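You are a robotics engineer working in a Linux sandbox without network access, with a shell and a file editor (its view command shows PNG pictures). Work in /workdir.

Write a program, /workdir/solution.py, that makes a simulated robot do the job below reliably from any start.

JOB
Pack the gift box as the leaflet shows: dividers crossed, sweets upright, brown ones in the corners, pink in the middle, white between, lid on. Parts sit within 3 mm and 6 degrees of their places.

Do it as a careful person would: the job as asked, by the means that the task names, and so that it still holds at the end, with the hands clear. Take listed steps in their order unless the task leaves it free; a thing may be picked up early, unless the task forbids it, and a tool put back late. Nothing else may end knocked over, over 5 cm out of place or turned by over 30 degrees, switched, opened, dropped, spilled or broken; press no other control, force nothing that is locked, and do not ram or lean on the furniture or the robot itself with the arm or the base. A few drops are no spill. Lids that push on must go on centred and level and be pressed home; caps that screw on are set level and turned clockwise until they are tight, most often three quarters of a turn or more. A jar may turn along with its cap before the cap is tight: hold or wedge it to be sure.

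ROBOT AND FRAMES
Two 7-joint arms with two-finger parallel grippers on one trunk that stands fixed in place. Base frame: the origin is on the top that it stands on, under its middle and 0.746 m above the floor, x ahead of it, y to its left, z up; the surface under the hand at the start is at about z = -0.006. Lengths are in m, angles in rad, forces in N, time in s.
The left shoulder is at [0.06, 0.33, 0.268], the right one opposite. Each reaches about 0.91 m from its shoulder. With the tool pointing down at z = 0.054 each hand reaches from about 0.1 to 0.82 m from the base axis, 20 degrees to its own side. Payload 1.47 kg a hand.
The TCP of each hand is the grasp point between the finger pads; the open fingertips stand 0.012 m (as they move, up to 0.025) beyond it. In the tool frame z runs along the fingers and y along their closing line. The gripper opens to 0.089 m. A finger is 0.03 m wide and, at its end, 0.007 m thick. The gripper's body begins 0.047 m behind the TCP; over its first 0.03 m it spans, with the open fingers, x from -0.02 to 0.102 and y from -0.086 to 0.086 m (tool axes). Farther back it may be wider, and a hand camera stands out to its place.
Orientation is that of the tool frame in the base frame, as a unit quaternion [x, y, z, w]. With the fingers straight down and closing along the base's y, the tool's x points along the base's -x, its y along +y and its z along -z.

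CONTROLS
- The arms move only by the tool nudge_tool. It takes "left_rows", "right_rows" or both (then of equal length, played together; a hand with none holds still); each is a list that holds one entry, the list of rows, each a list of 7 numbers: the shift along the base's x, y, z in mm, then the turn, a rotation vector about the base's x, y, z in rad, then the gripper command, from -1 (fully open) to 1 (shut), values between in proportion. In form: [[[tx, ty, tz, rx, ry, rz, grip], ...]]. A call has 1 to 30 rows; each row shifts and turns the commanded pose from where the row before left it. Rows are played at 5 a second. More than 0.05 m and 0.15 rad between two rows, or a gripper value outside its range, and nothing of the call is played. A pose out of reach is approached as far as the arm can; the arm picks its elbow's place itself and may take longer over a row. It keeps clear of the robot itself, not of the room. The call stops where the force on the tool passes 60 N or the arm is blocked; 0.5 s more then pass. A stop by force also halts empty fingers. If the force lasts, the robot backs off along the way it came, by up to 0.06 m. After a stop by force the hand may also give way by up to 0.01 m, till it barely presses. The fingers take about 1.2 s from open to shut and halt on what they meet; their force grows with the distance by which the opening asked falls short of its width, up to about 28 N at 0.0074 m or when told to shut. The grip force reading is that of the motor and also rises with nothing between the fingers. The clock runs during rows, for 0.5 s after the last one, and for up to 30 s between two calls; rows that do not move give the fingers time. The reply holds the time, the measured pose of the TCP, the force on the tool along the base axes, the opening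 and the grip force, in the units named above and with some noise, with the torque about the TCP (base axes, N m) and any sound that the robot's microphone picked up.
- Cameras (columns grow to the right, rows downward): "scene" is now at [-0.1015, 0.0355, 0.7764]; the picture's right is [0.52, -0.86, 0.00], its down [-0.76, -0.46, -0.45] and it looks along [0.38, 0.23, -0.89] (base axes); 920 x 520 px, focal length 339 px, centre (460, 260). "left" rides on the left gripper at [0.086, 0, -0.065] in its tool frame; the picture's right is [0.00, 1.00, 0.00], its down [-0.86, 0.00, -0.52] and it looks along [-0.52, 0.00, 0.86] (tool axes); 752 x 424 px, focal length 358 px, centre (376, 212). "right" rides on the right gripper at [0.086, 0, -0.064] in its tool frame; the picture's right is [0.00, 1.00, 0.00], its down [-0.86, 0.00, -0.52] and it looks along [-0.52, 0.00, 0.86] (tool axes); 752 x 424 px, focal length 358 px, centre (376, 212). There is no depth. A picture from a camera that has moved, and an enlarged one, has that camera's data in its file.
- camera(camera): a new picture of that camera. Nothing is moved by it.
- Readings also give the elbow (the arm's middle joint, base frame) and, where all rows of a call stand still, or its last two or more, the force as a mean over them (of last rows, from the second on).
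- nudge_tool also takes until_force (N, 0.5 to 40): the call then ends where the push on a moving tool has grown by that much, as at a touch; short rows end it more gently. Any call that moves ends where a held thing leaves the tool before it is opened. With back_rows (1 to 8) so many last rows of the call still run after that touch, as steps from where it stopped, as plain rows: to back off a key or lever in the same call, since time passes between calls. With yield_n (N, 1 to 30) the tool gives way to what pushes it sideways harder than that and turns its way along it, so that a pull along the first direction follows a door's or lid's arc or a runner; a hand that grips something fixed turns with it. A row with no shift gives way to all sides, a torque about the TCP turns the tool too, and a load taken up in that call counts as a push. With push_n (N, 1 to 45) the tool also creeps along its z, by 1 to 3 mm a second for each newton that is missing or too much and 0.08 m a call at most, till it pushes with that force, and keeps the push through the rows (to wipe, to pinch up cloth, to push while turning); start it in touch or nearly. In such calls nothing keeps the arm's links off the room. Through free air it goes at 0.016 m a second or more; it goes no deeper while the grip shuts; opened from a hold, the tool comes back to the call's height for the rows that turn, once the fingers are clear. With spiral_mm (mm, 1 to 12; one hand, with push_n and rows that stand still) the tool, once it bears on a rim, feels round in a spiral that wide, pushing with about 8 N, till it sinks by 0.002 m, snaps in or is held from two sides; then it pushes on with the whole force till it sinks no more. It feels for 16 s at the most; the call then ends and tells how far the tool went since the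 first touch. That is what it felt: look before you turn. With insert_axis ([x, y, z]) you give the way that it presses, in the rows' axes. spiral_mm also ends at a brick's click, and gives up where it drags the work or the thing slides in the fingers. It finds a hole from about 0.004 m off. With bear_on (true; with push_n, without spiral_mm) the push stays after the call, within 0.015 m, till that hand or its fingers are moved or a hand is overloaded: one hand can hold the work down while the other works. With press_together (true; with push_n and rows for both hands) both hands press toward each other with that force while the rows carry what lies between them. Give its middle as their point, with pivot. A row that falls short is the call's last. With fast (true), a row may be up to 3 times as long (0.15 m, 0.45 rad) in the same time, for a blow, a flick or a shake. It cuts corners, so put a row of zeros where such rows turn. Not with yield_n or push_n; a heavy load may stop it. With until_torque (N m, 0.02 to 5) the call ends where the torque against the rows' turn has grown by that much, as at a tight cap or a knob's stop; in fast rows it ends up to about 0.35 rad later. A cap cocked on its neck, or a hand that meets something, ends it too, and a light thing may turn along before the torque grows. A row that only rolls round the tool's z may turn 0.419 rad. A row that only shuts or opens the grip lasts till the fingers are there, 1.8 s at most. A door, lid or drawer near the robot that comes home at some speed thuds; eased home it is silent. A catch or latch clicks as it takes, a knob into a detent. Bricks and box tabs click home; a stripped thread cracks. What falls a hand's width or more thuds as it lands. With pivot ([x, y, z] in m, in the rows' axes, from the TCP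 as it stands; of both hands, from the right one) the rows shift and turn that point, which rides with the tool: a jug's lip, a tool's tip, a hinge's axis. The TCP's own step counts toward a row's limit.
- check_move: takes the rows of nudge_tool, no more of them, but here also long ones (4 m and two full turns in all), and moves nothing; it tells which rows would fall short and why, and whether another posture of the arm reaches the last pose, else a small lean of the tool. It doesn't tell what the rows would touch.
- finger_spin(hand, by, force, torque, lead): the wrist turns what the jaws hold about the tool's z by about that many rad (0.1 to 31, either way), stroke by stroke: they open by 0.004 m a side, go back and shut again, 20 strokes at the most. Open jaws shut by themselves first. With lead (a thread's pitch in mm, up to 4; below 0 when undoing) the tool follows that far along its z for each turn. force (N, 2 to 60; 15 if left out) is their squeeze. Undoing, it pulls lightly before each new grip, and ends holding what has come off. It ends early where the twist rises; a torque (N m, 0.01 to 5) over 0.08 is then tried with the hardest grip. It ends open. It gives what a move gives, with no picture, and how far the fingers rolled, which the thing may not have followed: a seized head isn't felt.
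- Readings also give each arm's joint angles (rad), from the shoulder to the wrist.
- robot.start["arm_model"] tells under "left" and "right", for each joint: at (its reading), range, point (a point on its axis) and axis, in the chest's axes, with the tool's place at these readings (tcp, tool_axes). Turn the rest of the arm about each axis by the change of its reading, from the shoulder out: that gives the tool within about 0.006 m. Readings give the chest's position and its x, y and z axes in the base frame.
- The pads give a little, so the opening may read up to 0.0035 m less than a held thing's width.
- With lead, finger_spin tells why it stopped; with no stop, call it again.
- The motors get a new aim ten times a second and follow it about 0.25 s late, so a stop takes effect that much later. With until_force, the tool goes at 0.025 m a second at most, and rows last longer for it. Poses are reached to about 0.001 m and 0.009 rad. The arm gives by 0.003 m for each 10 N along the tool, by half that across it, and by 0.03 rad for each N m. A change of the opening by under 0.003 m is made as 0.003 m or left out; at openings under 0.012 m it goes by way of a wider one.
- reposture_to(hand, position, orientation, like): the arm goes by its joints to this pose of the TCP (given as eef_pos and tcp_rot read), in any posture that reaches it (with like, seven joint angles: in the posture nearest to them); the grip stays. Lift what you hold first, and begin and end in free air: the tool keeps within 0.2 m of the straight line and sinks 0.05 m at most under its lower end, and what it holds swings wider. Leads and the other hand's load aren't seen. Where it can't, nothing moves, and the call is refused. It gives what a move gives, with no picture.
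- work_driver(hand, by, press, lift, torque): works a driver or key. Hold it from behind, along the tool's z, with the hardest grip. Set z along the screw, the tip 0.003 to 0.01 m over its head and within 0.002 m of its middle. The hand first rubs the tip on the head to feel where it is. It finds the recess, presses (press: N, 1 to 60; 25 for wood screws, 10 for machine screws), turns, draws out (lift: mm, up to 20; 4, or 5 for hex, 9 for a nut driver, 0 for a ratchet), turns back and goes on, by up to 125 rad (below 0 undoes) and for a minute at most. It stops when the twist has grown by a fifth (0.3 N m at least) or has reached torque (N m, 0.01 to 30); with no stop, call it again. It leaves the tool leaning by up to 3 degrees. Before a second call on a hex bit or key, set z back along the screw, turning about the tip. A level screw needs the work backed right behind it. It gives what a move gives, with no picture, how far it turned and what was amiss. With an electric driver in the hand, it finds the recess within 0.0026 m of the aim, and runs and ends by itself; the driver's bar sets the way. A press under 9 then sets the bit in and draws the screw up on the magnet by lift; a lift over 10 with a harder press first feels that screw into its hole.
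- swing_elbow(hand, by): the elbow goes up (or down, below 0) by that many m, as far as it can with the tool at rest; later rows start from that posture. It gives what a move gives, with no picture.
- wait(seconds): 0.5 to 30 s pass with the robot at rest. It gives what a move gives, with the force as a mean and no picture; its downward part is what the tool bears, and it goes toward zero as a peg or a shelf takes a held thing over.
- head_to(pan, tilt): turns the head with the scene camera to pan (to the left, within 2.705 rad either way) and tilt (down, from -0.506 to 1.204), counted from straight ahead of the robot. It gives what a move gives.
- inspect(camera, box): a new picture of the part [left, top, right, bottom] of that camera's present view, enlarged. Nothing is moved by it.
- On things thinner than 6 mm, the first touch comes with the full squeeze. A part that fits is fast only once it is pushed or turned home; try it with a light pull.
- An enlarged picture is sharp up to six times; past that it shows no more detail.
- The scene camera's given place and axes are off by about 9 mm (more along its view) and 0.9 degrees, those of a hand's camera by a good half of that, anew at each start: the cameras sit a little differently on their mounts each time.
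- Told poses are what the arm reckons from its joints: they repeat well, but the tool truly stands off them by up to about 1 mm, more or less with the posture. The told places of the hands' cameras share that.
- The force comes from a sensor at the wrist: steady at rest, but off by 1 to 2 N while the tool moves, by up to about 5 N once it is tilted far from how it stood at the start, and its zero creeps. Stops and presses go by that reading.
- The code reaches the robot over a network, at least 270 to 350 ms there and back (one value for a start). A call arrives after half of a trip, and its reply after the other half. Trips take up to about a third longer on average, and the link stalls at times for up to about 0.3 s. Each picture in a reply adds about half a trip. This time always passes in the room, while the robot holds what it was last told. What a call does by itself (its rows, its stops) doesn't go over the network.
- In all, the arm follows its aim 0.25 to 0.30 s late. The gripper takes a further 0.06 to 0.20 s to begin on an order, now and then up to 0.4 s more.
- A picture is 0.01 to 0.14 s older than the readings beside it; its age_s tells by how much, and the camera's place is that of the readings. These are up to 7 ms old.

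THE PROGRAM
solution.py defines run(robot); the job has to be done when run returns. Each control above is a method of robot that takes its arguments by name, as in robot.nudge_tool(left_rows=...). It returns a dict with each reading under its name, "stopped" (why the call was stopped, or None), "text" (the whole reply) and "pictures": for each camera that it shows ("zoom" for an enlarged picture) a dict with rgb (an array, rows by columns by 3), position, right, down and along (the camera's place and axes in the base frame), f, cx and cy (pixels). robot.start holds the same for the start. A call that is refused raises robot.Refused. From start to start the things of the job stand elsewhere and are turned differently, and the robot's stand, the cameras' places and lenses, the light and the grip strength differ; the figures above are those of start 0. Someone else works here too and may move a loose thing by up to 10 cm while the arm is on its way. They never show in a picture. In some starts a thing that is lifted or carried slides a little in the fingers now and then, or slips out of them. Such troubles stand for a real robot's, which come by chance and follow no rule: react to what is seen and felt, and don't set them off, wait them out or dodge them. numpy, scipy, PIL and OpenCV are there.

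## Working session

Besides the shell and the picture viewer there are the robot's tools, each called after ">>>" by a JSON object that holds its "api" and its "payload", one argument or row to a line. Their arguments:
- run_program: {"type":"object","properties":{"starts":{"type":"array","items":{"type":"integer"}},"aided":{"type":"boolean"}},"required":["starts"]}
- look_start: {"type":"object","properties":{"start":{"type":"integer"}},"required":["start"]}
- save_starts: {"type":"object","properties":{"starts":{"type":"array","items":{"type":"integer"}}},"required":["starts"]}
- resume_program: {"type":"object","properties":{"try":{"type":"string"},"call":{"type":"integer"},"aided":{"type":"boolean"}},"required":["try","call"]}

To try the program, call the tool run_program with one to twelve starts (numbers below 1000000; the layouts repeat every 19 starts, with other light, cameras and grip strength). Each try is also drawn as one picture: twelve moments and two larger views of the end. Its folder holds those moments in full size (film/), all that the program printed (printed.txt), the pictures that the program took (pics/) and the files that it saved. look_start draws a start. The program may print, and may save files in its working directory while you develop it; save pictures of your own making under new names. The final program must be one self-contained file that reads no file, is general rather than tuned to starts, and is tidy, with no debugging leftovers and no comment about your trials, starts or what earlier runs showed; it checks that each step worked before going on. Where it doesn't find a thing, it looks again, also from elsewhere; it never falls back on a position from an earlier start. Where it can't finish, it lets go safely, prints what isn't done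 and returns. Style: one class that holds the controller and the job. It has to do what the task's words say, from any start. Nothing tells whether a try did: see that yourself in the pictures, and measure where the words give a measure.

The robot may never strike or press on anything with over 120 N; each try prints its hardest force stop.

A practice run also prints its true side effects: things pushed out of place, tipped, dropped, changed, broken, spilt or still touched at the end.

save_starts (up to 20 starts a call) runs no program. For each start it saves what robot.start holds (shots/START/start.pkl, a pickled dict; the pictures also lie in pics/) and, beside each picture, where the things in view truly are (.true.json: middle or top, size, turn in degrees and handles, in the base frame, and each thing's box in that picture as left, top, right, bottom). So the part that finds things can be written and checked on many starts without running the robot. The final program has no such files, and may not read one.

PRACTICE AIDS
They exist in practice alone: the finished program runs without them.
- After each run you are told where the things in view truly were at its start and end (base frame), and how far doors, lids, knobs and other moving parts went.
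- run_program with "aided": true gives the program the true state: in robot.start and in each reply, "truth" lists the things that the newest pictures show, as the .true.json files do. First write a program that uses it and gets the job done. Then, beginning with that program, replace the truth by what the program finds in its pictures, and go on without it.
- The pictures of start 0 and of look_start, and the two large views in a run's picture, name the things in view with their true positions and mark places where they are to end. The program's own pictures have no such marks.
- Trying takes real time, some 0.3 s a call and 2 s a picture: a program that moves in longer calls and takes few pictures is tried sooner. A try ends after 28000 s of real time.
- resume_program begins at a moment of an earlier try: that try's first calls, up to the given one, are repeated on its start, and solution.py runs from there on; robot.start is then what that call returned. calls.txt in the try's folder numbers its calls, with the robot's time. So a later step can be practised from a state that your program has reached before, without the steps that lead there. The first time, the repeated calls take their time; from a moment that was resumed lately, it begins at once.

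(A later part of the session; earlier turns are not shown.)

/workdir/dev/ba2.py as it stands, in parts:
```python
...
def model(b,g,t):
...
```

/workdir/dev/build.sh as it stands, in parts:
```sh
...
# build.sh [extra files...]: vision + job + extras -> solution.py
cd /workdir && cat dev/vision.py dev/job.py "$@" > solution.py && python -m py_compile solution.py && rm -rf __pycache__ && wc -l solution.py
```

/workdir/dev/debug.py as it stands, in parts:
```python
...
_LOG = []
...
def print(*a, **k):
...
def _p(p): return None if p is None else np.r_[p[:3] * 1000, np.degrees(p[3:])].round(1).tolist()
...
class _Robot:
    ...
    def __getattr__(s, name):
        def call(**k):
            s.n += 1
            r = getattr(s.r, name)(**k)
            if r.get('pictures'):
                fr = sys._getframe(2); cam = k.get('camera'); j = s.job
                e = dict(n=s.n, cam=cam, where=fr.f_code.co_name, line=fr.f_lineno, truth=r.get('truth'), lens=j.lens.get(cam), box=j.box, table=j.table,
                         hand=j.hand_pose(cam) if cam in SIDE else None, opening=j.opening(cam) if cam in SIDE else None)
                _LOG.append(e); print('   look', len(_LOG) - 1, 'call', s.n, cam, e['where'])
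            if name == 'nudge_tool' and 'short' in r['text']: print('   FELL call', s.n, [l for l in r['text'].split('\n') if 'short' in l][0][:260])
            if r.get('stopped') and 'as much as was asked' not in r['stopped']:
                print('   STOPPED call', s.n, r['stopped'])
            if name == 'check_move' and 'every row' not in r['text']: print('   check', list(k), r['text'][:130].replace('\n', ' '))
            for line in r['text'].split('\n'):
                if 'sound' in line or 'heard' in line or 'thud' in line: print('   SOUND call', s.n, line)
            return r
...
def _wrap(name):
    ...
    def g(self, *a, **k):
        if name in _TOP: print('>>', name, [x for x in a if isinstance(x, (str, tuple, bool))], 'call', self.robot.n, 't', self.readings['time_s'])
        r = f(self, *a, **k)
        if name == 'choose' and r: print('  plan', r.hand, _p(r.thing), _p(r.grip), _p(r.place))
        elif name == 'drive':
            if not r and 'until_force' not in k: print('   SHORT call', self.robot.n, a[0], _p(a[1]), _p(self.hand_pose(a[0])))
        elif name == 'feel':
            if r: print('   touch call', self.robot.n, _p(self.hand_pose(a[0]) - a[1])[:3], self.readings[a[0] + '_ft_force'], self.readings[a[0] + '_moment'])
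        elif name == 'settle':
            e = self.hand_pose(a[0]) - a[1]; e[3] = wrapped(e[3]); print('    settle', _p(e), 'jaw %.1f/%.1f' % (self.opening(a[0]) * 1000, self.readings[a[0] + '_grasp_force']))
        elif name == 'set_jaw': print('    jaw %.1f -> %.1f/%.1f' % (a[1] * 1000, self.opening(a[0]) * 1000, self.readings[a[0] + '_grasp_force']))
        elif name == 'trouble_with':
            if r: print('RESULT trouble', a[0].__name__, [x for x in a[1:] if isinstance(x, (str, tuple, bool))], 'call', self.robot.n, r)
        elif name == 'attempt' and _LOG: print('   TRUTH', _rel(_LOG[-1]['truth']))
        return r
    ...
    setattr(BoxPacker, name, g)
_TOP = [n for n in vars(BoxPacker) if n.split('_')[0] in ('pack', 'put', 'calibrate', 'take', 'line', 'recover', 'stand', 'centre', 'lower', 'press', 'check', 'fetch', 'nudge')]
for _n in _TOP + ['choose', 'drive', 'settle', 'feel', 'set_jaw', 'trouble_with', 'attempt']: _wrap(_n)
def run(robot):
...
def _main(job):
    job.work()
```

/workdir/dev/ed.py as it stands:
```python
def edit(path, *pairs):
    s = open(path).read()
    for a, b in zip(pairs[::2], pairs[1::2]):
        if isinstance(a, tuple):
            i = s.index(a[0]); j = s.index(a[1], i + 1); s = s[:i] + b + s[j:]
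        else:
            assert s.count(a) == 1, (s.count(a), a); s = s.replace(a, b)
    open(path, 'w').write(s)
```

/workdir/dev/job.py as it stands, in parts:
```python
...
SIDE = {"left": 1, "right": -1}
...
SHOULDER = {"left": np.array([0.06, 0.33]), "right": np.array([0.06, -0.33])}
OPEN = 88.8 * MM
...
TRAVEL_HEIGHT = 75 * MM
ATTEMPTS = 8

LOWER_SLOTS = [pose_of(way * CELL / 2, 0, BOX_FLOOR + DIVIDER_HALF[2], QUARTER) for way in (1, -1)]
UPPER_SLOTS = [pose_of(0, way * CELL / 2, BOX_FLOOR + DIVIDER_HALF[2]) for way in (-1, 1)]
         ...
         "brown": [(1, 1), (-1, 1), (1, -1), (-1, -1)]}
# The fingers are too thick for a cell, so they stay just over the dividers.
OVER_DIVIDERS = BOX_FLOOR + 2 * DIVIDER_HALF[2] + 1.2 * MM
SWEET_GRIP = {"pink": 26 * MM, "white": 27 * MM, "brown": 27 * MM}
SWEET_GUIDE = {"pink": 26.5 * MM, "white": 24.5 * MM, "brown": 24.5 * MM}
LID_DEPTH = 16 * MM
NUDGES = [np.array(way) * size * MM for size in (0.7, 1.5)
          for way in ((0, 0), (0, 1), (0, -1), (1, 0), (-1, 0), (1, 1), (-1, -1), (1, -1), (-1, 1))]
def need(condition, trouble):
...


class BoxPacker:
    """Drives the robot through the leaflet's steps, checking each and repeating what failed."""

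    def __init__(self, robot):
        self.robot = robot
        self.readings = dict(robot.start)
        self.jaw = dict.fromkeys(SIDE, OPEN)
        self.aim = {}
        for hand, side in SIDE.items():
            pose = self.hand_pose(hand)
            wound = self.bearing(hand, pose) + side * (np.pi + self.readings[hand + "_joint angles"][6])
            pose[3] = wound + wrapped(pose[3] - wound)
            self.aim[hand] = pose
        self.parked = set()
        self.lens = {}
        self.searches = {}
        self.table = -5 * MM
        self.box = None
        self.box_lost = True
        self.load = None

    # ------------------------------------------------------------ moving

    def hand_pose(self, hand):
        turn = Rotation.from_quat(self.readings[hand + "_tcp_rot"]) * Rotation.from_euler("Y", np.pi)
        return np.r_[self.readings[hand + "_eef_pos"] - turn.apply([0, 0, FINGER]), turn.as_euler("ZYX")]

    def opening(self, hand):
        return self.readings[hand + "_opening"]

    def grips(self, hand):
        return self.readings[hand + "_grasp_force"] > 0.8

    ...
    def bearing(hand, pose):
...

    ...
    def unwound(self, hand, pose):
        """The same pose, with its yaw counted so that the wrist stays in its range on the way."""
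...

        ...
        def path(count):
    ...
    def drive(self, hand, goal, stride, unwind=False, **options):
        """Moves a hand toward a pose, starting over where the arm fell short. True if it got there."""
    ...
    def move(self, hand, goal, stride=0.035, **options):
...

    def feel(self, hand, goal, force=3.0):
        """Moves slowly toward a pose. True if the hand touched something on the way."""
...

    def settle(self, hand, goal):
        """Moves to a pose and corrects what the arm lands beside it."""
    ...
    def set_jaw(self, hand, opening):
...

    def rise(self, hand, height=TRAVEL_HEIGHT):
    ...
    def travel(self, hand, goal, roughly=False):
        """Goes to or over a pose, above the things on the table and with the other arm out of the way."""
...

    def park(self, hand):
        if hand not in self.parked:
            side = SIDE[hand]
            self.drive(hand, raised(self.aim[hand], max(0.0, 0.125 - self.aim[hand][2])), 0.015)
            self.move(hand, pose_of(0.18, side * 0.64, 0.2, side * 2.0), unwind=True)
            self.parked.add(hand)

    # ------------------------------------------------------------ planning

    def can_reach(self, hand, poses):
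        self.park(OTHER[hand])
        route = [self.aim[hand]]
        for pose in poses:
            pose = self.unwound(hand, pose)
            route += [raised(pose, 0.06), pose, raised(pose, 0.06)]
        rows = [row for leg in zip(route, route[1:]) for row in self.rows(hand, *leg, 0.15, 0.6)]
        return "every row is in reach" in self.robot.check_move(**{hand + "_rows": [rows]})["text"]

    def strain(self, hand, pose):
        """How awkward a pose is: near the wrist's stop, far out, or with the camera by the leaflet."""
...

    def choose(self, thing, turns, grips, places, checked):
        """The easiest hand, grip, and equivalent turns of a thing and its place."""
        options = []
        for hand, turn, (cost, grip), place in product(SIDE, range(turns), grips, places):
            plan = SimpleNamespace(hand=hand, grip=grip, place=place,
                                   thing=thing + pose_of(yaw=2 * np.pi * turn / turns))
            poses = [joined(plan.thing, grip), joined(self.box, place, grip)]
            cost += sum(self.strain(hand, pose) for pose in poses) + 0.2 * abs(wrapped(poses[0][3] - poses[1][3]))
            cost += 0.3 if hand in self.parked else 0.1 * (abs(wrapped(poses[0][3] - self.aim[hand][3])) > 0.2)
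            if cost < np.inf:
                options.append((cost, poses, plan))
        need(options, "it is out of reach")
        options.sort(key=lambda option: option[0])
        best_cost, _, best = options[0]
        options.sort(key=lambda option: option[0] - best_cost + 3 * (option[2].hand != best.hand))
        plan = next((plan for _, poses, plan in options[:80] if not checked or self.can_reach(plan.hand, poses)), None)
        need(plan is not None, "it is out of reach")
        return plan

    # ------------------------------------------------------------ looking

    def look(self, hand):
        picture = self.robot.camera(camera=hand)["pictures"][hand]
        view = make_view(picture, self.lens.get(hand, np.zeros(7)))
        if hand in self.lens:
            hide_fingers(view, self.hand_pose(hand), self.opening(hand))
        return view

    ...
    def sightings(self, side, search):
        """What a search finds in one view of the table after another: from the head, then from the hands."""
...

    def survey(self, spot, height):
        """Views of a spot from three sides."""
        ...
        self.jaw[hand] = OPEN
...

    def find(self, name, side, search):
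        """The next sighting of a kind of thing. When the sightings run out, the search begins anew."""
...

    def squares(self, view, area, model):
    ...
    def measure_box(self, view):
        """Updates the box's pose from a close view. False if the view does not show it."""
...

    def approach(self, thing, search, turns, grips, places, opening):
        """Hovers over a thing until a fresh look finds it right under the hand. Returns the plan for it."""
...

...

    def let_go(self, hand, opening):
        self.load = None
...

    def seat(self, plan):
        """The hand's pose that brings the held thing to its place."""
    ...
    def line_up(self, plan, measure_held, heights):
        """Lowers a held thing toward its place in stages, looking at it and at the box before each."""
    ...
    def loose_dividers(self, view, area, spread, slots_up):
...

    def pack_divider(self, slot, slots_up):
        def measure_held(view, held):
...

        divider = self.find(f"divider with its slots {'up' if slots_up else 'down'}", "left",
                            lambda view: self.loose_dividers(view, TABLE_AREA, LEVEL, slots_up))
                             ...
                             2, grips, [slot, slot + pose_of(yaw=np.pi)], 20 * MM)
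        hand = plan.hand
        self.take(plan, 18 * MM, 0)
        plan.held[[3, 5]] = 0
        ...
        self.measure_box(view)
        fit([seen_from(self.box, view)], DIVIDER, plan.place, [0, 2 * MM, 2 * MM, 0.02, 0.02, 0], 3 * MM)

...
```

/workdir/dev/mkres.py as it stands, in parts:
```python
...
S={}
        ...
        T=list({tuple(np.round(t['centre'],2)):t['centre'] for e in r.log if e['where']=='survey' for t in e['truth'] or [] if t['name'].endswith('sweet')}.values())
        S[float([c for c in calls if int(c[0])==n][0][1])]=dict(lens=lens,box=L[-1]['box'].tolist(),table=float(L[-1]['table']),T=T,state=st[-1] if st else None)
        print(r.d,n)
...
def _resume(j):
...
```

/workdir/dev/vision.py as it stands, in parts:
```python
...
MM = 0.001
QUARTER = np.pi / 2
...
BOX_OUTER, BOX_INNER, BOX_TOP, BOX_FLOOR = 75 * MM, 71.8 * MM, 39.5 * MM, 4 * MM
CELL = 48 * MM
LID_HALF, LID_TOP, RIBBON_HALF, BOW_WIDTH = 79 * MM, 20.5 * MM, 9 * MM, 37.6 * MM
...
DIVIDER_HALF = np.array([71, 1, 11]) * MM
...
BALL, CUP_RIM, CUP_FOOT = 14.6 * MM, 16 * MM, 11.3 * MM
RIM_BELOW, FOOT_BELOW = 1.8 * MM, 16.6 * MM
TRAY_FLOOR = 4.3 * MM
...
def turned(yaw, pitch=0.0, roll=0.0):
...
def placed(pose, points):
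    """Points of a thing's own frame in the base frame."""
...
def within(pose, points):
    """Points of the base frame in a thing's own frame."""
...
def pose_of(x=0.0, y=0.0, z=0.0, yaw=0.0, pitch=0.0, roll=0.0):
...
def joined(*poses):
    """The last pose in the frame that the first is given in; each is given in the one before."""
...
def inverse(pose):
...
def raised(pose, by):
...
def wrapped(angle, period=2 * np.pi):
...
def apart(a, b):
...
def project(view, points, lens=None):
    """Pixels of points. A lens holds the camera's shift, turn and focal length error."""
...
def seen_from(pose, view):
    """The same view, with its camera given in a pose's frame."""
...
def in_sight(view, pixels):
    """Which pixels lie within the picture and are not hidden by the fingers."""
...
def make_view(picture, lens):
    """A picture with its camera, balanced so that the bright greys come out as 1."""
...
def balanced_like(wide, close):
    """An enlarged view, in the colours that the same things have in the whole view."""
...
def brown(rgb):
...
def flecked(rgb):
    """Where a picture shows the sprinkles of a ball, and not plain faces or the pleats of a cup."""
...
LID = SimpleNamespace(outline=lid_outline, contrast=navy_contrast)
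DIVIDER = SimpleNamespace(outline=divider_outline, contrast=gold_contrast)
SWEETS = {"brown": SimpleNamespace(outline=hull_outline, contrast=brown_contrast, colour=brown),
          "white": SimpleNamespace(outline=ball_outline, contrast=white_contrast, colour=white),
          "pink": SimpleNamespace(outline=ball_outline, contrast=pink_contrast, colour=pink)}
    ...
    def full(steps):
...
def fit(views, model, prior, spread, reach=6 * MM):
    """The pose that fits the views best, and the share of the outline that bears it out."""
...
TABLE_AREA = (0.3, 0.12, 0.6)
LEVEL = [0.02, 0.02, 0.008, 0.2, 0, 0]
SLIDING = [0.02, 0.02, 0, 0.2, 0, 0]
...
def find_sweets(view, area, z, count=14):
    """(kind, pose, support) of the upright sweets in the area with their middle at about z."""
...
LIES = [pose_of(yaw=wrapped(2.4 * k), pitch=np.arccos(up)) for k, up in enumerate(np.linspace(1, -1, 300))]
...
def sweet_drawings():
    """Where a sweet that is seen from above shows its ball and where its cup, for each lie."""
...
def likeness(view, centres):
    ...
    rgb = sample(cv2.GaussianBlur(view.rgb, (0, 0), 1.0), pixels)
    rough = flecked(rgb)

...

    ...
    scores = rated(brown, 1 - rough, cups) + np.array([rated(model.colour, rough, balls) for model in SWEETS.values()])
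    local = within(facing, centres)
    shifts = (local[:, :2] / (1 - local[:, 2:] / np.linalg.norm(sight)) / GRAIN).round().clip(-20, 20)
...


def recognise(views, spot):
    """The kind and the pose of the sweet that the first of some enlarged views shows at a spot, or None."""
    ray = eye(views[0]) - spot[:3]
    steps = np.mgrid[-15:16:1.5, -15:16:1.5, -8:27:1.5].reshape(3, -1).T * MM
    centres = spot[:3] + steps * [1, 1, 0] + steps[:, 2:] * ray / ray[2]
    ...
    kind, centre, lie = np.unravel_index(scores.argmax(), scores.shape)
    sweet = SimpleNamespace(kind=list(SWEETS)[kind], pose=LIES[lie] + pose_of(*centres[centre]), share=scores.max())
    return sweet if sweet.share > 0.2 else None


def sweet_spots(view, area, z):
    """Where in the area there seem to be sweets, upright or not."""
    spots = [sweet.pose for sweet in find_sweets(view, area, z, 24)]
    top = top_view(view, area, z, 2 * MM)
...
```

```bash
cd /workdir && cat > dev/e1.py <<'E'
from ed import edit
edit('dev/vision.py',
('    rough = flecked(rgb)', '    local = within(facing, centres)'), '''    rough, rgb = flecked(rgb), cv2.blur(rgb, (3, 3))

    def rated(fitting, drawings):
        votes = cv2.resize((2 * fitting - 1) * in_sight(view, pixels), (69, 69), interpolation=cv2.INTER_AREA)
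        return sliding_window_view(votes.astype(np.float32), (29, 29)).reshape(41 * 41, -1) @ drawings

    balls, cups = sweet_drawings()
    scores = np.array([rated(model.colour(rgb) * (0.15 + 0.85 * rough), balls) for model in SWEETS.values()])
    scores += rated(brown(rgb) * (1 - 0.4 * rough), cups)
''',
('    sweet = SimpleNamespace(kind=list(SWEETS)[kind]', '\n\ndef sweet_spots'), '''    sweet = SimpleNamespace(kind=list(SWEETS)[kind], pose=LIES[lie] + pose_of(*centres[centre]),
                            upright=LIES[lie][4] < 0.75, share=scores.max())
    if sweet.upright:
        sweet.pose, _ = fit(views, SWEETS[sweet.kind], pose_of(*centres[centre]), [3 * MM] * 3 + [0] * 3, 3 * MM)
    return sweet if sweet.share > 0.2 else None
''',
'-15:16:1.5, -15:16:1.5', '-12:13:1.5, -12:13:1.5')
edit('dev/job.py',
('LOWER_SLOTS = ', '# The fingers are too'), '''# The first two dividers have their slots up, the other two cross them.
SLOTS = ([pose_of(way * CELL / 2, 0, BOX_FLOOR + DIVIDER_HALF[2], QUARTER) for way in (1, -1)]
         + [pose_of(0, way * CELL / 2, BOX_FLOOR + DIVIDER_HALF[2]) for way in (-1, 1)])
CELLS = {(0, 0): "pink",
         (0, 1): "white", (1, 0): "white", (-1, 0): "white", (0, -1): "white",
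         (1, 1): "brown", (-1, 1): "brown", (1, -1): "brown", (-1, -1): "brown"}
''',
('SWEET_GRIP = ', 'LID_DEPTH'), '''# How far below its middle a sweet is held, and the openings that hold it, guide it and draw it by its top.
FIRM = SimpleNamespace(depth=5.5 * MM, hold=27 * MM, guide=24.5 * MM, draw=22 * MM)
SOFT = SimpleNamespace(depth=2.1 * MM, hold=26 * MM, guide=26.5 * MM, draw=26 * MM)
HANDLING = {"pink": SOFT, "white": FIRM, "brown": FIRM}
MOST_LEAN = 0.87
''',
'''class BoxPacker:''', '''def place_in(cell):
    """A sweet's pose in the box, with x pointing outward."""
    return pose_of(cell[0] * CELL, cell[1] * CELL, BOX_FLOOR + FOOT_BELOW, np.arctan2(cell[1], cell[0]))


def ways_round(thing, turns, grips, places, wide):
    """The ways to bring a thing that looks alike in so many turns to one of some places in the box's frame."""
    return [SimpleNamespace(thing=thing + pose_of(yaw=2 * np.pi * turn / turns), turns=turns,
                            grip=grip, cost=cost, place=place, wide=wide)
            for turn, (cost, grip), place in product(range(turns), grips, places)]


def crowding(pose, opening, obstacles):
    """How far, in mm all told, some balls (x, y, z, radius) reach into the room that the fingers take."""
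    x, y, z = within(pose, obstacles[:, :3]).T / MM
    gaps = np.array([[abs(x) - half, abs(abs(y) - (opening / MM + thickness) / 2) - thickness / 2, start - z]
                     for half, thickness, start in ((15.5, 7, 0), (9, 14, 7.7))])
    return (obstacles[:, 3] / MM - np.linalg.norm(gaps.clip(0), axis=1)).clip(0).sum()


class BoxPacker:''',
'''        self.load = None

    # ---''', '''        self.load = None
        self.dividers_in = 0
        self.packed = set()
        self.vacated = []
        self.lid_on = False
        self.trouble = None
        self.spilt = False

    # ---''',
('''            self.move(hand, pose_of(0.18, side''', '''

    # ------------------------------------------------------------ planning'''), '''            if not self.drive(hand, pose_of(0.18, side * 0.64, 0.2, side * 2.0), 0.035, unwind=True):
                self.untangle(hand)
                raise RuntimeError("the arm did not get out of the way")
            self.parked.add(hand)

    def untangle(self, hand):
        """Brings an arm back to the posture that it began in."""
        start = self.robot.start
        self.readings.update(self.robot.reposture_to(
            hand=hand, position=list(start[hand + "_eef_pos"]), orientation=list(start[hand + "_tcp_rot"]),
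            like=list(start[hand + "_joint angles"])))
        self.aim[hand] = self.unwound(hand, self.hand_pose(hand))''',
('    def choose(self', '    # ------------------------------------------------------------ looking'), '''    def choose(self, ways, roughly=False):
        """The easiest way that is in reach, with the hand for it."""
        options = []
        for hand, way in product(SIDE, ways):
            poses = [joined(way.thing, way.grip), joined(self.box, way.place, way.grip)]
            cost = way.cost + sum(self.strain(hand, pose) for pose in poses)
            cost += 0.2 * abs(wrapped(poses[0][3] - poses[1][3]))
            cost += 0.3 if hand in self.parked else 0.1 * (abs(wrapped(poses[0][3] - self.aim[hand][3])) > 0.2)
            if cost < np.inf:
                options.append((cost, poses, SimpleNamespace(hand=hand, **vars(way))))
        need(options, "it is out of reach")
        best = min(options, key=lambda option: option[0])[2]
        options.sort(key=lambda option: option[0] + 3 * (option[2].hand != best.hand))
        plan = next((plan for _, poses, plan in options[:80] if self.can_reach(plan.hand, poses)), None)
        need(plan or roughly, "it is out of reach")
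        return plan or best

    def obstacles(self, sweets):
        """The box's rim and guides and some sweets, as balls (x, y, z, radius)."""
        wall = np.array([[73.5, y, 38, 2.5] for y in range(-72, 73, 6)] + [[71, y, 27, 5] for y in (-24, 24)]) * MM
        walls = [np.c_[placed(self.box + pose_of(yaw=k * QUARTER), wall[:, :3]), wall[:, 3]] for k in range(4)]
        return np.vstack(walls + [[*pose[:3], CUP_RIM + 3 * MM] for pose in sweets])

    def in_box(self, pose):
        return abs(within(self.box, pose[:3])[:2]).max() < BOX_OUTER

''',
('    def survey(self', '    def find(self, name'), '''    def look_at(self, spot, height=TRAVEL_HEIGHT, twist=2.4):
        """Brings a hand's camera over a spot. Returns the hand and its view."""
        hand = min(SIDE, key=lambda hand: abs(apart(spot, SHOULDER[hand]) - 0.42) + 0.1 * (hand in self.parked))
        over = pose_of(*spot[:2], self.table + height, self.bearing(hand, spot) + SIDE[hand] * twist)
        self.jaw[hand] = OPEN
        self.travel(hand, joined(over, pose_of(-15 * MM)), roughly=True)
        return hand, self.look(hand)

    def enlarged(self, hand, view, spot):
        half = (view.centre + 0.5) / 3
        middle = project(view, spot[:3]).clip(half, 5 * half)
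        part = np.r_[middle - half, middle + half].astype(int).tolist()
        return balanced_like(view, make_view(self.robot.inspect(camera=hand, box=part)["pictures"]["zoom"], view.lens))

''',
('    def approach(self', '    def let_go(self'), '''    def approach(self, thing, search, ways):
        """Hovers over a thing until a fresh look finds it right under the hand. Returns the plan for it."""
        for look in range(5):
            plan = self.choose(ways(thing), roughly=look == 0)
            self.jaw[plan.hand] = plan.wide
            self.travel(plan.hand, joined(plan.thing, plan.grip), roughly=look == 0)
            found = search(self.look(plan.hand), thing[:2])
            need(found, "it is not where it was seen")
            thing = min(found, key=lambda pose: apart(pose, plan.thing))
            if look > 0 and apart(thing, plan.thing) < 3 * MM:
                yaw = plan.thing[3] + wrapped(thing[3] - plan.thing[3], 2 * np.pi / plan.turns)
                plan.thing = pose_of(*thing[:3], yaw)
                return plan
        raise RuntimeError("it does not keep still")

    def take(self, plan, clearance, *openings):
        """Lowers the open fingers round a thing, feeling for the last stretch, and closes them till they hold."""
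        hand, goal = plan.hand, joined(plan.thing, plan.grip)
        self.settle(hand, raised(goal, clearance))
        need(not self.feel(hand, goal), "the fingers met something")
        for opening in openings:
            self.set_jaw(hand, opening)
            if self.grips(hand, 5):
                break
        self.load = plan
        need(self.grips(hand), "the fingers closed on nothing")
        plan.held = joined(inverse(self.hand_pose(hand)), plan.thing)
        plan.held[1] = 0
        self.move(hand, raised(self.aim[hand], 15 * MM), stride=4 * MM)

''',
'''    def grips(self, hand):
        return self.readings[hand + "_grasp_force"] > 0.8''', '''    def grips(self, hand, force=0.8):
        return self.readings[hand + "_grasp_force"] > force''',
'def pack_divider(self, slot, slots_up):', 'def pack_divider(self, number):',
('        divider = self.find(f"divider', '        hand = plan.hand\n        self.take(plan, 18'), '''        slot, slots_up = SLOTS[number], number < 2
        divider = self.find(f"divider with its slots {'up' if slots_up else 'down'}", "left",
                            lambda view: self.loose_dividers(view, TABLE_AREA, LEVEL, slots_up))
        grips = [(abs(along) * 50 + abs(lean) * 8, pose_of(along, 0, 8 * MM * abs(lean), pitch=lean))
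                 for along in (0, -CELL, CELL) for lean in (0, -0.25, 0.25, 0.5)]
        plan = self.approach(divider, lambda view, near: self.loose_dividers(view, (*near, 0.14), SLIDING, slots_up),
                             lambda pose: ways_round(pose, 2, grips, [slot, slot + pose_of(yaw=np.pi)], 20 * MM))
''')
s=open('dev/job.py').read()
s=s[:s.index('        fit([seen_from(self.box, view)], DIVIDER')]+'''        _, share = fit([seen_from(self.box, view)], DIVIDER, plan.place, [0, 2 * MM, 2 * MM, 0.02, 0.02, 0], 3 * MM)
        need(share > 0.45, "it does not stand in its guides")
        self.dividers_in += 1

    # ------------------------------------------------------------ sweets

    def tray_level(self):
        """The height of the middle of a sweet on the tray."""
        return self.table + TRAY_FLOOR + FOOT_BELOW

    def loose_sweets(self, view, area, z, kind):
        return [pose_of(*sweet.pose[:2], z) for sweet in find_sweets(view, area, z, 24)
                if sweet.kind == kind and apart(sweet.pose, self.box) > 0.088]

    def next_sweet(self, kind):
        """An upright sweet of a kind and its neighbours. After a mishap, none is taken to be upright unseen."""
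        def search(view):
            spots = sweet_spots(view, TABLE_AREA, z)[::-1] if self.spilt else []
            return self.loose_sweets(view, TABLE_AREA, z, kind) + [spot for spot in spots if not self.in_box(spot)]

        z = self.tray_level()
        if self.trouble:
            self.spilt = True
            self.check_sweets()
        if not self.spilt:
            return self.find(f"{kind} sweet", "right", search), []
        for spot in self.sightings("right", search):
            sweet = self.stand_up(spot)
            if sweet and sweet.kind == kind:
                return sweet.pose, sweet.neighbours
        raise RuntimeError(f"no {kind} sweet is to be seen")

    def pack_sweet(self, cell):
        def ways(pose):
            grips = [(0, pose_of(-back, 0, -handling.depth, yaw)) for yaw in (0, np.pi)]
            for way in ways_round(pose, 12, grips, [place_in(cell)], 44 * MM):
                way.cost += crowding(joined(way.thing, way.grip), way.wide, self.obstacles(neighbours))
                yield way

        def measure_held(view, held):
            need(self.grips(hand), "it is not in the fingers")
            return fit([view], SWEETS[kind], held, [3 * MM, 0.5 * MM, 0, 0, 0, 0], 4 * MM)[0]

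        kind, handling, back = CELLS[cell], HANDLING[CELLS[cell]], OUT_OF_CORNER * all(cell)
        sweet, neighbours = self.next_sweet(kind)
        plan = self.approach(sweet, lambda view, near: self.loose_sweets(view, (*near, 0.055), sweet[2], kind), ways)
        hand = plan.hand
        self.vacated.append(plan.thing)
        self.take(plan, 18 * MM + handling.depth, handling.hold)
        plan.held[4:] = 0
        drop = OVER_DIVIDERS + plan.held[2] - plan.place[2]
        self.line_up(plan, measure_held, (drop + 18 * MM, drop))
        self.let_go(hand, 36 * MM)
        self.set_jaw(hand, handling.guide)
        self.set_jaw(hand, 32 * MM)
        self.rise(hand)
        self.centre_sweet(cell, self.look(hand))

    def offset(self, cell, view):
        """How far a sweet stands from the middle of its cell, along the box's axes. Infinite if it is not seen."""
        place = place_in(cell)
        pose, share = fit([seen_from(self.box, view)], SWEETS[CELLS[cell]], place, [5 * MM, 5 * MM, 0, 0, 0, 0])
        return (pose - place)[:2] if share > 0.5 else np.full(2, np.inf)

    def centre_sweet(self, cell, view):
        """Counts a cell as packed once its sweet stands in the middle, drawing it there by its top if need be."""
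        self.packed.discard(cell)
        self.measure_box(view)
        if np.linalg.norm(self.offset(cell, view)) > 2 * MM:
            place = place_in(cell)
            sweet = self.examine(joined(self.box, place))
            need(sweet and sweet.upright and sweet.kind == CELLS[cell], "it does not stand in its cell")
            if not any(cell):
                place[3] = np.arctan2(*within(self.box, sweet.pose[:3])[1::-1]) + QUARTER
            grips = [(0, pose_of(-OUT_OF_CORNER * all(cell), 0, OVER_DIVIDERS - place[2], yaw)) for yaw in (0, np.pi)]
            self.draw_to_middle(cell, self.choose(ways_round(joined(self.box, place), 1, grips, [place], 37 * MM)))
        self.packed.add(cell)

    def draw_to_middle(self, cell, plan):
        """The closing fingers centre a sweet one way, and the hand draws it the other way."""
        hand = plan.hand
        self.jaw[hand] = plan.wide
        for tolerance in (1.7 * MM, 2 * MM, 2.5 * MM):
            self.travel(hand, joined(self.box, plan.place, plan.grip))
            view = self.look(hand)
            need(self.measure_box(view), "the box is not where it was seen")
            offset = self.offset(cell, view)
            need(np.isfinite(offset).all(), "it does not stand in its cell")
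            if np.linalg.norm(offset) < tolerance:
                return
            outward = offset @ [np.cos(plan.place[3]), np.sin(plan.place[3])]
            start, end = (joined(self.box, plan.place, pose_of(min(way * outward, 0)), plan.grip) for way in (1, -1))
            self.settle(hand, raised(start, 16 * MM))
            need(not self.feel(hand, start), "the fingers met something")
            self.set_jaw(hand, HANDLING[CELLS[cell]].draw)
            self.settle(hand, raised(end, 1 * MM))
            self.set_jaw(hand, plan.wide)
        raise RuntimeError("it does not stay in the middle of its cell")

    # ------------------------------------------------------------ sweets that have fallen

    def is_packed(self, spot):
        return any(apart(spot, joined(self.box, place_in(cell))) < 14 * MM for cell in self.packed)

    def check_sweets(self):
        """Takes out of the box what has fallen into it, and centres the sweets that were pushed aside."""
        _, view = self.look_at(self.box, 0.12)
        need(self.measure_box(view), "the box is not where it was seen")
        for spot in sweet_spots(view, (*self.box[:2], 0.12), self.tray_level()):
            if self.in_box(spot) and not self.is_packed(spot):
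                self.stand_up(spot)
        for cell in sorted(self.packed):
            self.centre_sweet(cell, view)

    def examine(self, spot):
        """The sweet nearest a spot, as enlarged views from two sides show it, with its neighbours. Or None."""
        hand, view = self.look_at(spot)
        spots = sweet_spots(view, (*spot[:2], 0.11), self.tray_level())
        spot = min((other for other in spots if apart(other, spot) < 0.035),
                   key=lambda other: apart(other, spot), default=spot)
        first = self.enlarged(hand, view, spot)
        sweet = recognise([first, self.enlarged(*self.look_at(spot, twist=0.6), spot)], spot)
        if sweet:
            sweet.neighbours = [other for other in spots if other is not spot and apart(other, sweet.pose) > 0.024]
        return sweet

    def stand_up(self, spot):
        """Sees to it that the loose sweet at a spot stands upright and out of the box. Returns it, or None."""
        sweet, berth = self.examine(spot), None
        if sweet is None or self.is_packed(sweet.pose):
            return None
        for _ in range(7):
            if sweet.upright and not self.in_box(sweet.pose):
                return sweet
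            berth = self.free_spot(sweet) if berth is None else berth
            self.shift_sweet(sweet, berth)
            sweet = self.examine(berth)
            need(sweet, "it is not where it was set down")
        raise RuntimeError("it does not stand up")

    def free_spot(self, sweet):
        """A place that a sweet was taken from and where no other one lies now."""
        for spot in reversed(self.vacated):
            others = sweet_spots(self.look_at(spot)[1], (*spot[:2], 0.08), self.tray_level())
            if all(apart(other, spot) > 0.048 or apart(other, sweet.pose) < 0.024 for other in others):
                return spot
        return self.vacated[-1] if self.in_box(sweet.pose) and self.vacated else sweet.pose

    def shift_sweet(self, sweet, spot):
        """Takes a sweet however it lies and sets it down at a spot, as nearly upright as the hand can lean."""
        lowest = self.table + OVER_DIVIDERS * self.in_box(sweet.pose) - sweet.pose[2]
        obstacles, picks = self.obstacles(sweet.neighbours), []
        for yaw, back, wide in product(np.arange(24) * np.pi / 12, (-11, -5, 0, 5, 11), (44 * MM, 37 * MM)):
            thing, grip = pose_of(*sweet.pose[:3], yaw), pose_of(-back * MM, 0, max(-FIRM.depth, lowest))
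            axis = within(thing, placed(sweet.pose, [0, 0, 1]))
            lean = np.clip(wrapped(np.arctan2(-axis[0], axis[2]) - 1) + 1, 0, MOST_LEAN * (back >= 0))
            cost = 4 * np.arccos(min((turned(0, lean) @ axis)[2], 1)) + abs(back - 5 * lean) / 6 + (wide < 0.04)
            picks.append((cost + 2 * crowding(joined(thing, grip), wide, obstacles), thing, grip, lean, wide))
        ways = []
        for cost, thing, grip, lean, wide in sorted(picks, key=lambda pick: pick[0])[:12]:
            places = [joined(inverse(self.box), pose_of(*spot[:3], k * np.pi / 4, lean)) for k in range(8)]
            ways += ways_round(thing, 1, [(cost, grip)], places, wide)
        plan = self.choose(ways)
        hand = plan.hand
        self.jaw[hand] = plan.wide
        self.travel(hand, joined(plan.thing, plan.grip))
        self.take(plan, 26 * MM, *np.array([27, 24, 21, 18]) * MM)
        self.travel(hand, self.seat(plan))
        self.move(hand, raised(self.seat(plan), 35 * MM))
        self.feel(hand, raised(self.seat(plan), -5 * MM), 2)
        self.let_go(hand, 44 * MM)
        self.rise(hand)

    # ------------------------------------------------------------ lid

    def loose_lids(self, view, area):
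        return [pose_of(*pose[:2], self.table, pose[3]) for pose in self.squares(view, area, LID)
                if not self.in_box(pose)]

    def measure_lid(self, plan):
        plan.held, share = fit([seen_from(self.hand_pose(plan.hand), self.look(plan.hand))], LID, plan.held,
                               [5 * MM, 5 * MM, 3 * MM, 0.1, 0.05, 0.05], 8 * MM)
        need(share > 0.5, "it is not in the fingers")

    def press_lid(self, plan, nudge):
        """Sets the lid level on the box and presses it down. True if it went home."""
        hand = plan.hand
        for height in (10 * MM, 3 * MM):
            self.measure_lid(plan)
            self.settle(hand, raised(self.seat(plan), LID_DEPTH + height) + pose_of(*nudge))
        goal = raised(self.aim[hand], -LID_DEPTH - 20 * MM)
        for force in (4, 15, 25):
            self.feel(hand, goal, force)
            short = self.hand_pose(hand)[2] - self.seat(plan)[2]
            if short > LID_DEPTH - 3 * MM or (force > 4 and short < 1.5 * MM):
                break
        self.measure_lid(plan)
        return lid_is_home(joined(inverse(self.box), self.hand_pose(hand), plan.held))

    def put_lid(self):
        self.check_sweets()
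        lid = self.find("lid", "left", lambda view: self.loose_lids(view, TABLE_AREA))
        grips = [(abs(lean) * 8 + yaw * 2, pose_of(z=LID_TOP + 2 * MM + 15 * MM * abs(lean), yaw=yaw, pitch=lean))
                 for yaw in (0, np.pi / 4) for lean in (0, -0.25, 0.25)]
        places = [pose_of(z=BOX_TOP - LID_DEPTH, yaw=k * QUARTER) for k in range(4)]
        plan = self.approach(lid, lambda view, near: self.loose_lids(view, (*near, 0.22)),
                             lambda pose: ways_round(pose, 4, grips, places, 60 * MM))
        hand = plan.hand
        self.take(plan, 22 * MM, 30 * MM)
        for nudge in NUDGES[:9]:
            self.rise(hand, 0.09)
            self.travel(hand, raised(self.seat(plan), 0.04))
            if self.press_lid(plan, 1.5 * nudge):
                break
        else:
            raise RuntimeError("it does not go home")
        self.let_go(hand, 60 * MM)
        self.rise(hand, 0.14)
        pose, share = fit([seen_from(self.box, self.look(hand))], LID, plan.place, [5 * MM] * 3 + [0.05] * 3)
        need(share > 0.5 and lid_is_home(pose, 3 * MM), "it does not stay on")
        self.lid_on = True

    # ------------------------------------------------------------ the job

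    def pending(self):
        """The steps that are still to do, in their order: (name, action, arguments)."""
        steps = [(f"check of the {hand} camera", self.calibrate, (hand,))
                 for hand in ("right", "left") if hand not in self.lens]
        steps += [(f"divider {number + 1}", self.pack_divider, (number,))
                  for number in range(self.dividers_in, len(SLOTS))]
        steps += [(f"{kind} sweet {cell}", self.pack_sweet, (cell,))
                  for cell, kind in CELLS.items() if cell not in self.packed]
        return steps + [("lid", self.put_lid, ())] * (not self.lid_on)

    def trouble_with(self, action, *arguments):
        """Does something. Returns what went wrong, or None."""
        try:
            action(*arguments)
        except (RuntimeError, self.robot.Refused) as trouble:
            return str(trouble)
        return None

    def attempt(self, action, arguments):
        """Tries a step once. If it fails, the hands are freed and the trouble is kept for the next try."""
        trouble = self.trouble_with(self.find_box) if self.box_lost else None
        self.trouble = trouble or self.trouble_with(action, *arguments)
        if self.trouble:
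            self.trouble_with(self.recover)

    def begin(self):
        self.robot.head_to(pan=0.0, tilt=1.1)
        for hand in SIDE:
            self.drive(hand, np.r_[0.35, self.aim[hand][1], 0.28, self.aim[hand][3:]], 0.035)

    def work(self):
        tries = Counter()
        while steps := self.pending():
            name, action, arguments = steps[0]
            tries[name] += 1
            if tries[name] > ATTEMPTS:
                print(f"Not done: {name} ({self.trouble})", *(later[0] for later in steps[1:]), sep=", ")
                break
            self.attempt(action, arguments)
        for hand in SIDE:
            self.trouble_with(self.park, hand)


def run(robot):
    packer = BoxPacker(robot)
    packer.begin()
    packer.work()
'''
open('dev/job.py','w').write(s)
edit('dev/job.py', 'MOST_LEAN = 0.87\n', 'OUT_OF_CORNER = 9 * MM\nMOST_LEAN = 0.87\n',
'def ways_round(', '''def lid_is_home(pose, tolerance=2 * MM):
    """Whether a lid, given in the box's frame, is down on all four sides."""
    sides = placed(pose, np.array([[1, 0, 0], [-1, 0, 0], [0, 1, 0], [0, -1, 0]]) * LID_HALF)
    return abs(sides[:, 2] - BOX_TOP + LID_DEPTH).max() < tolerance


def ways_round(''')
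edit('dev/debug.py',
"hand=j.hand_pose(cam)", "state=pickle.dumps({k: getattr(j, k) for k in ('dividers_in', 'packed', 'vacated', 'spilt', 'trouble')}), zoom=name == 'inspect',\n                         hand=j.hand_pose(cam)",
"'check', 'fetch', 'nudge')", "'check', 'draw', 'shift', 'free')",
"        elif name == 'drive':", """        elif name == 'examine':
            T = [t for t in _LOG[-2]['truth'] or [] if t['name'].endswith('sweet')]; t = min(T, key=lambda t: apart(t['centre'], r.pose if r else a[0]), default=None)
            print('  examined', r and (r.kind, _p(r.pose), round(float(r.share), 2), len(r.neighbours)), t and (t['name'][:4], t['centre'], t['tilt']))
        elif name == 'drive':""",
"'trouble_with', 'attempt']", "'trouble_with', 'attempt', 'examine']",
"    job.work()", "    job.begin(); job.work()")
s=open('dev/debug.py').read().replace("isinstance(x, (str, tuple, bool))]", "isinstance(x, (str, int)) or x.__class__ is tuple and isinstance(x[0], int)]"); open('dev/debug.py','w').write(s)
E
python dev/e1.py && cat > dev/x3.py <<'E'
def _main(j):
    s = _resume(j)
    if not s['state']:
        j.dividers_in = 4; j.trouble = 'x'; j.vacated = [pose_of(*c[:2], j.tray_level()) for c in s['V']]
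    j.work()
E
python - <<'E'
import sys; sys.path.insert(0,'/workdir/dev')
from ed import edit
edit('/workdir/dev/mkres.py', "        S[float(", """        H=[e for e in r.log if e['cam']=='scene' and e['where']=='_main']
        V=[t['centre'] for t in H[0]['truth'] if t['name'].endswith('sweet') and t['centre'] not in T] if H else []
        S[float(""", "T=T,", "T=T,V=V,")
E
python dev/mkres.py '055_*' && dev/build.sh dev/debug.py dev/res.py dev/x3.py
```

```text
runs/055_start20 315
runs/055_start22 258
runs/055_start28 276
runs/055_start32 258
runs/055_start33 287
runs/055_start37 283
1518 solution.py
```

>>> {"api": "resume_program", "payload": {
  "try": "055_start28",
  "call": 276,
  "aided": true
}}

```text
start 28: the program ran to its end; ended at 2296 s after 819 calls; force stops 0; side effects: none; picture: runs/060_start28/film.png
truly, at the start (base frame, m): 
truly, at the end (base frame, m): gift box middle [0.306, 0.018, 0.013], turned -73.0 degrees; gold divider middle [0.283, 0.011, 0.008], turned -73.0 degrees; gold divider middle [0.33, 0.025, 0.008], turned -73.0 degrees; gold divider middle [0.3, 0.042, 0.008], turned -163.0 degrees; gold divider middle [0.313, -0.005, 0.008], turned -163.0 degrees; chocolate sweet middle [0.338, 0.077, 0.013], turned 36.0 degrees; chocolate sweet middle [0.248, 0.049, 0.013], turned -98.0 degrees; chocolate sweet middle [0.367, -0.014, 0.013], turned 133.0 degrees; chocolate sweet middle [0.275, -0.041, 0.013], turned -108.0 degrees; coconut sweet middle [0.319, -0.028, 0.013], turned 54.0 degrees; coconut sweet middle [0.292, 0.064, 0.013], turned -9.0 degrees; coconut sweet middle [0.353, 0.032, 0.013], turned -25.0 degrees; coconut sweet middle [0.26, 0.004, 0.013], turned -146.0 degrees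; strawberry sweet middle [0.307, 0.019, 0.013], turned -164.0 degrees; gift box lid middle [0.306, 0.018, 0.038], turned 17.0 degrees; spiked wheel middle [0.309, -0.961, 0.0], turned -23.0 degrees
RESULT trouble pack_sweet [(0, 0)] call 71 the fingers met something
RESULT trouble pack_sweet [(0, 0)] call 90 the fingers met something
RESULT trouble pack_sweet [(0, 1)] call 237 the fingers met something
RESULT trouble pack_sweet [(0, 1)] call 264 the fingers met something
RESULT trouble pack_sweet [(0, 1)] call 286 the fingers met something
RESULT trouble pack_sweet [(0, 1)] call 310 the fingers met something
```

```bash
cd /workdir && ls && ls dev && wc -l dev/vision.py dev/job.py dev/debug.py
```

```text
dev
pics
runs
shots
solution.py
start0
ba.pkl
ba.py
ba2.pkl
ba2.py
base.py
build.sh
collect.py
dbg.sh
debug.py
e1.py
ed.py
job.py
job_v1.py
job_v2.py
lg.py
m1.py
m2.py
mkres.py
mont.py
q.py
q2.py
res.py
show.py
sw.py
t3.py
t4.py
t5.py
tc.py
tc2.py
tcal.py
tf.py
th.py
tv.py
vision.py
vision_v2.py
x1.py
x2.py
x3.py
x4.py
x5.py
x6.py
x7.py
x8.py
  646 dev/vision.py
  759 dev/job.py
   99 dev/debug.py
 1504 total
```

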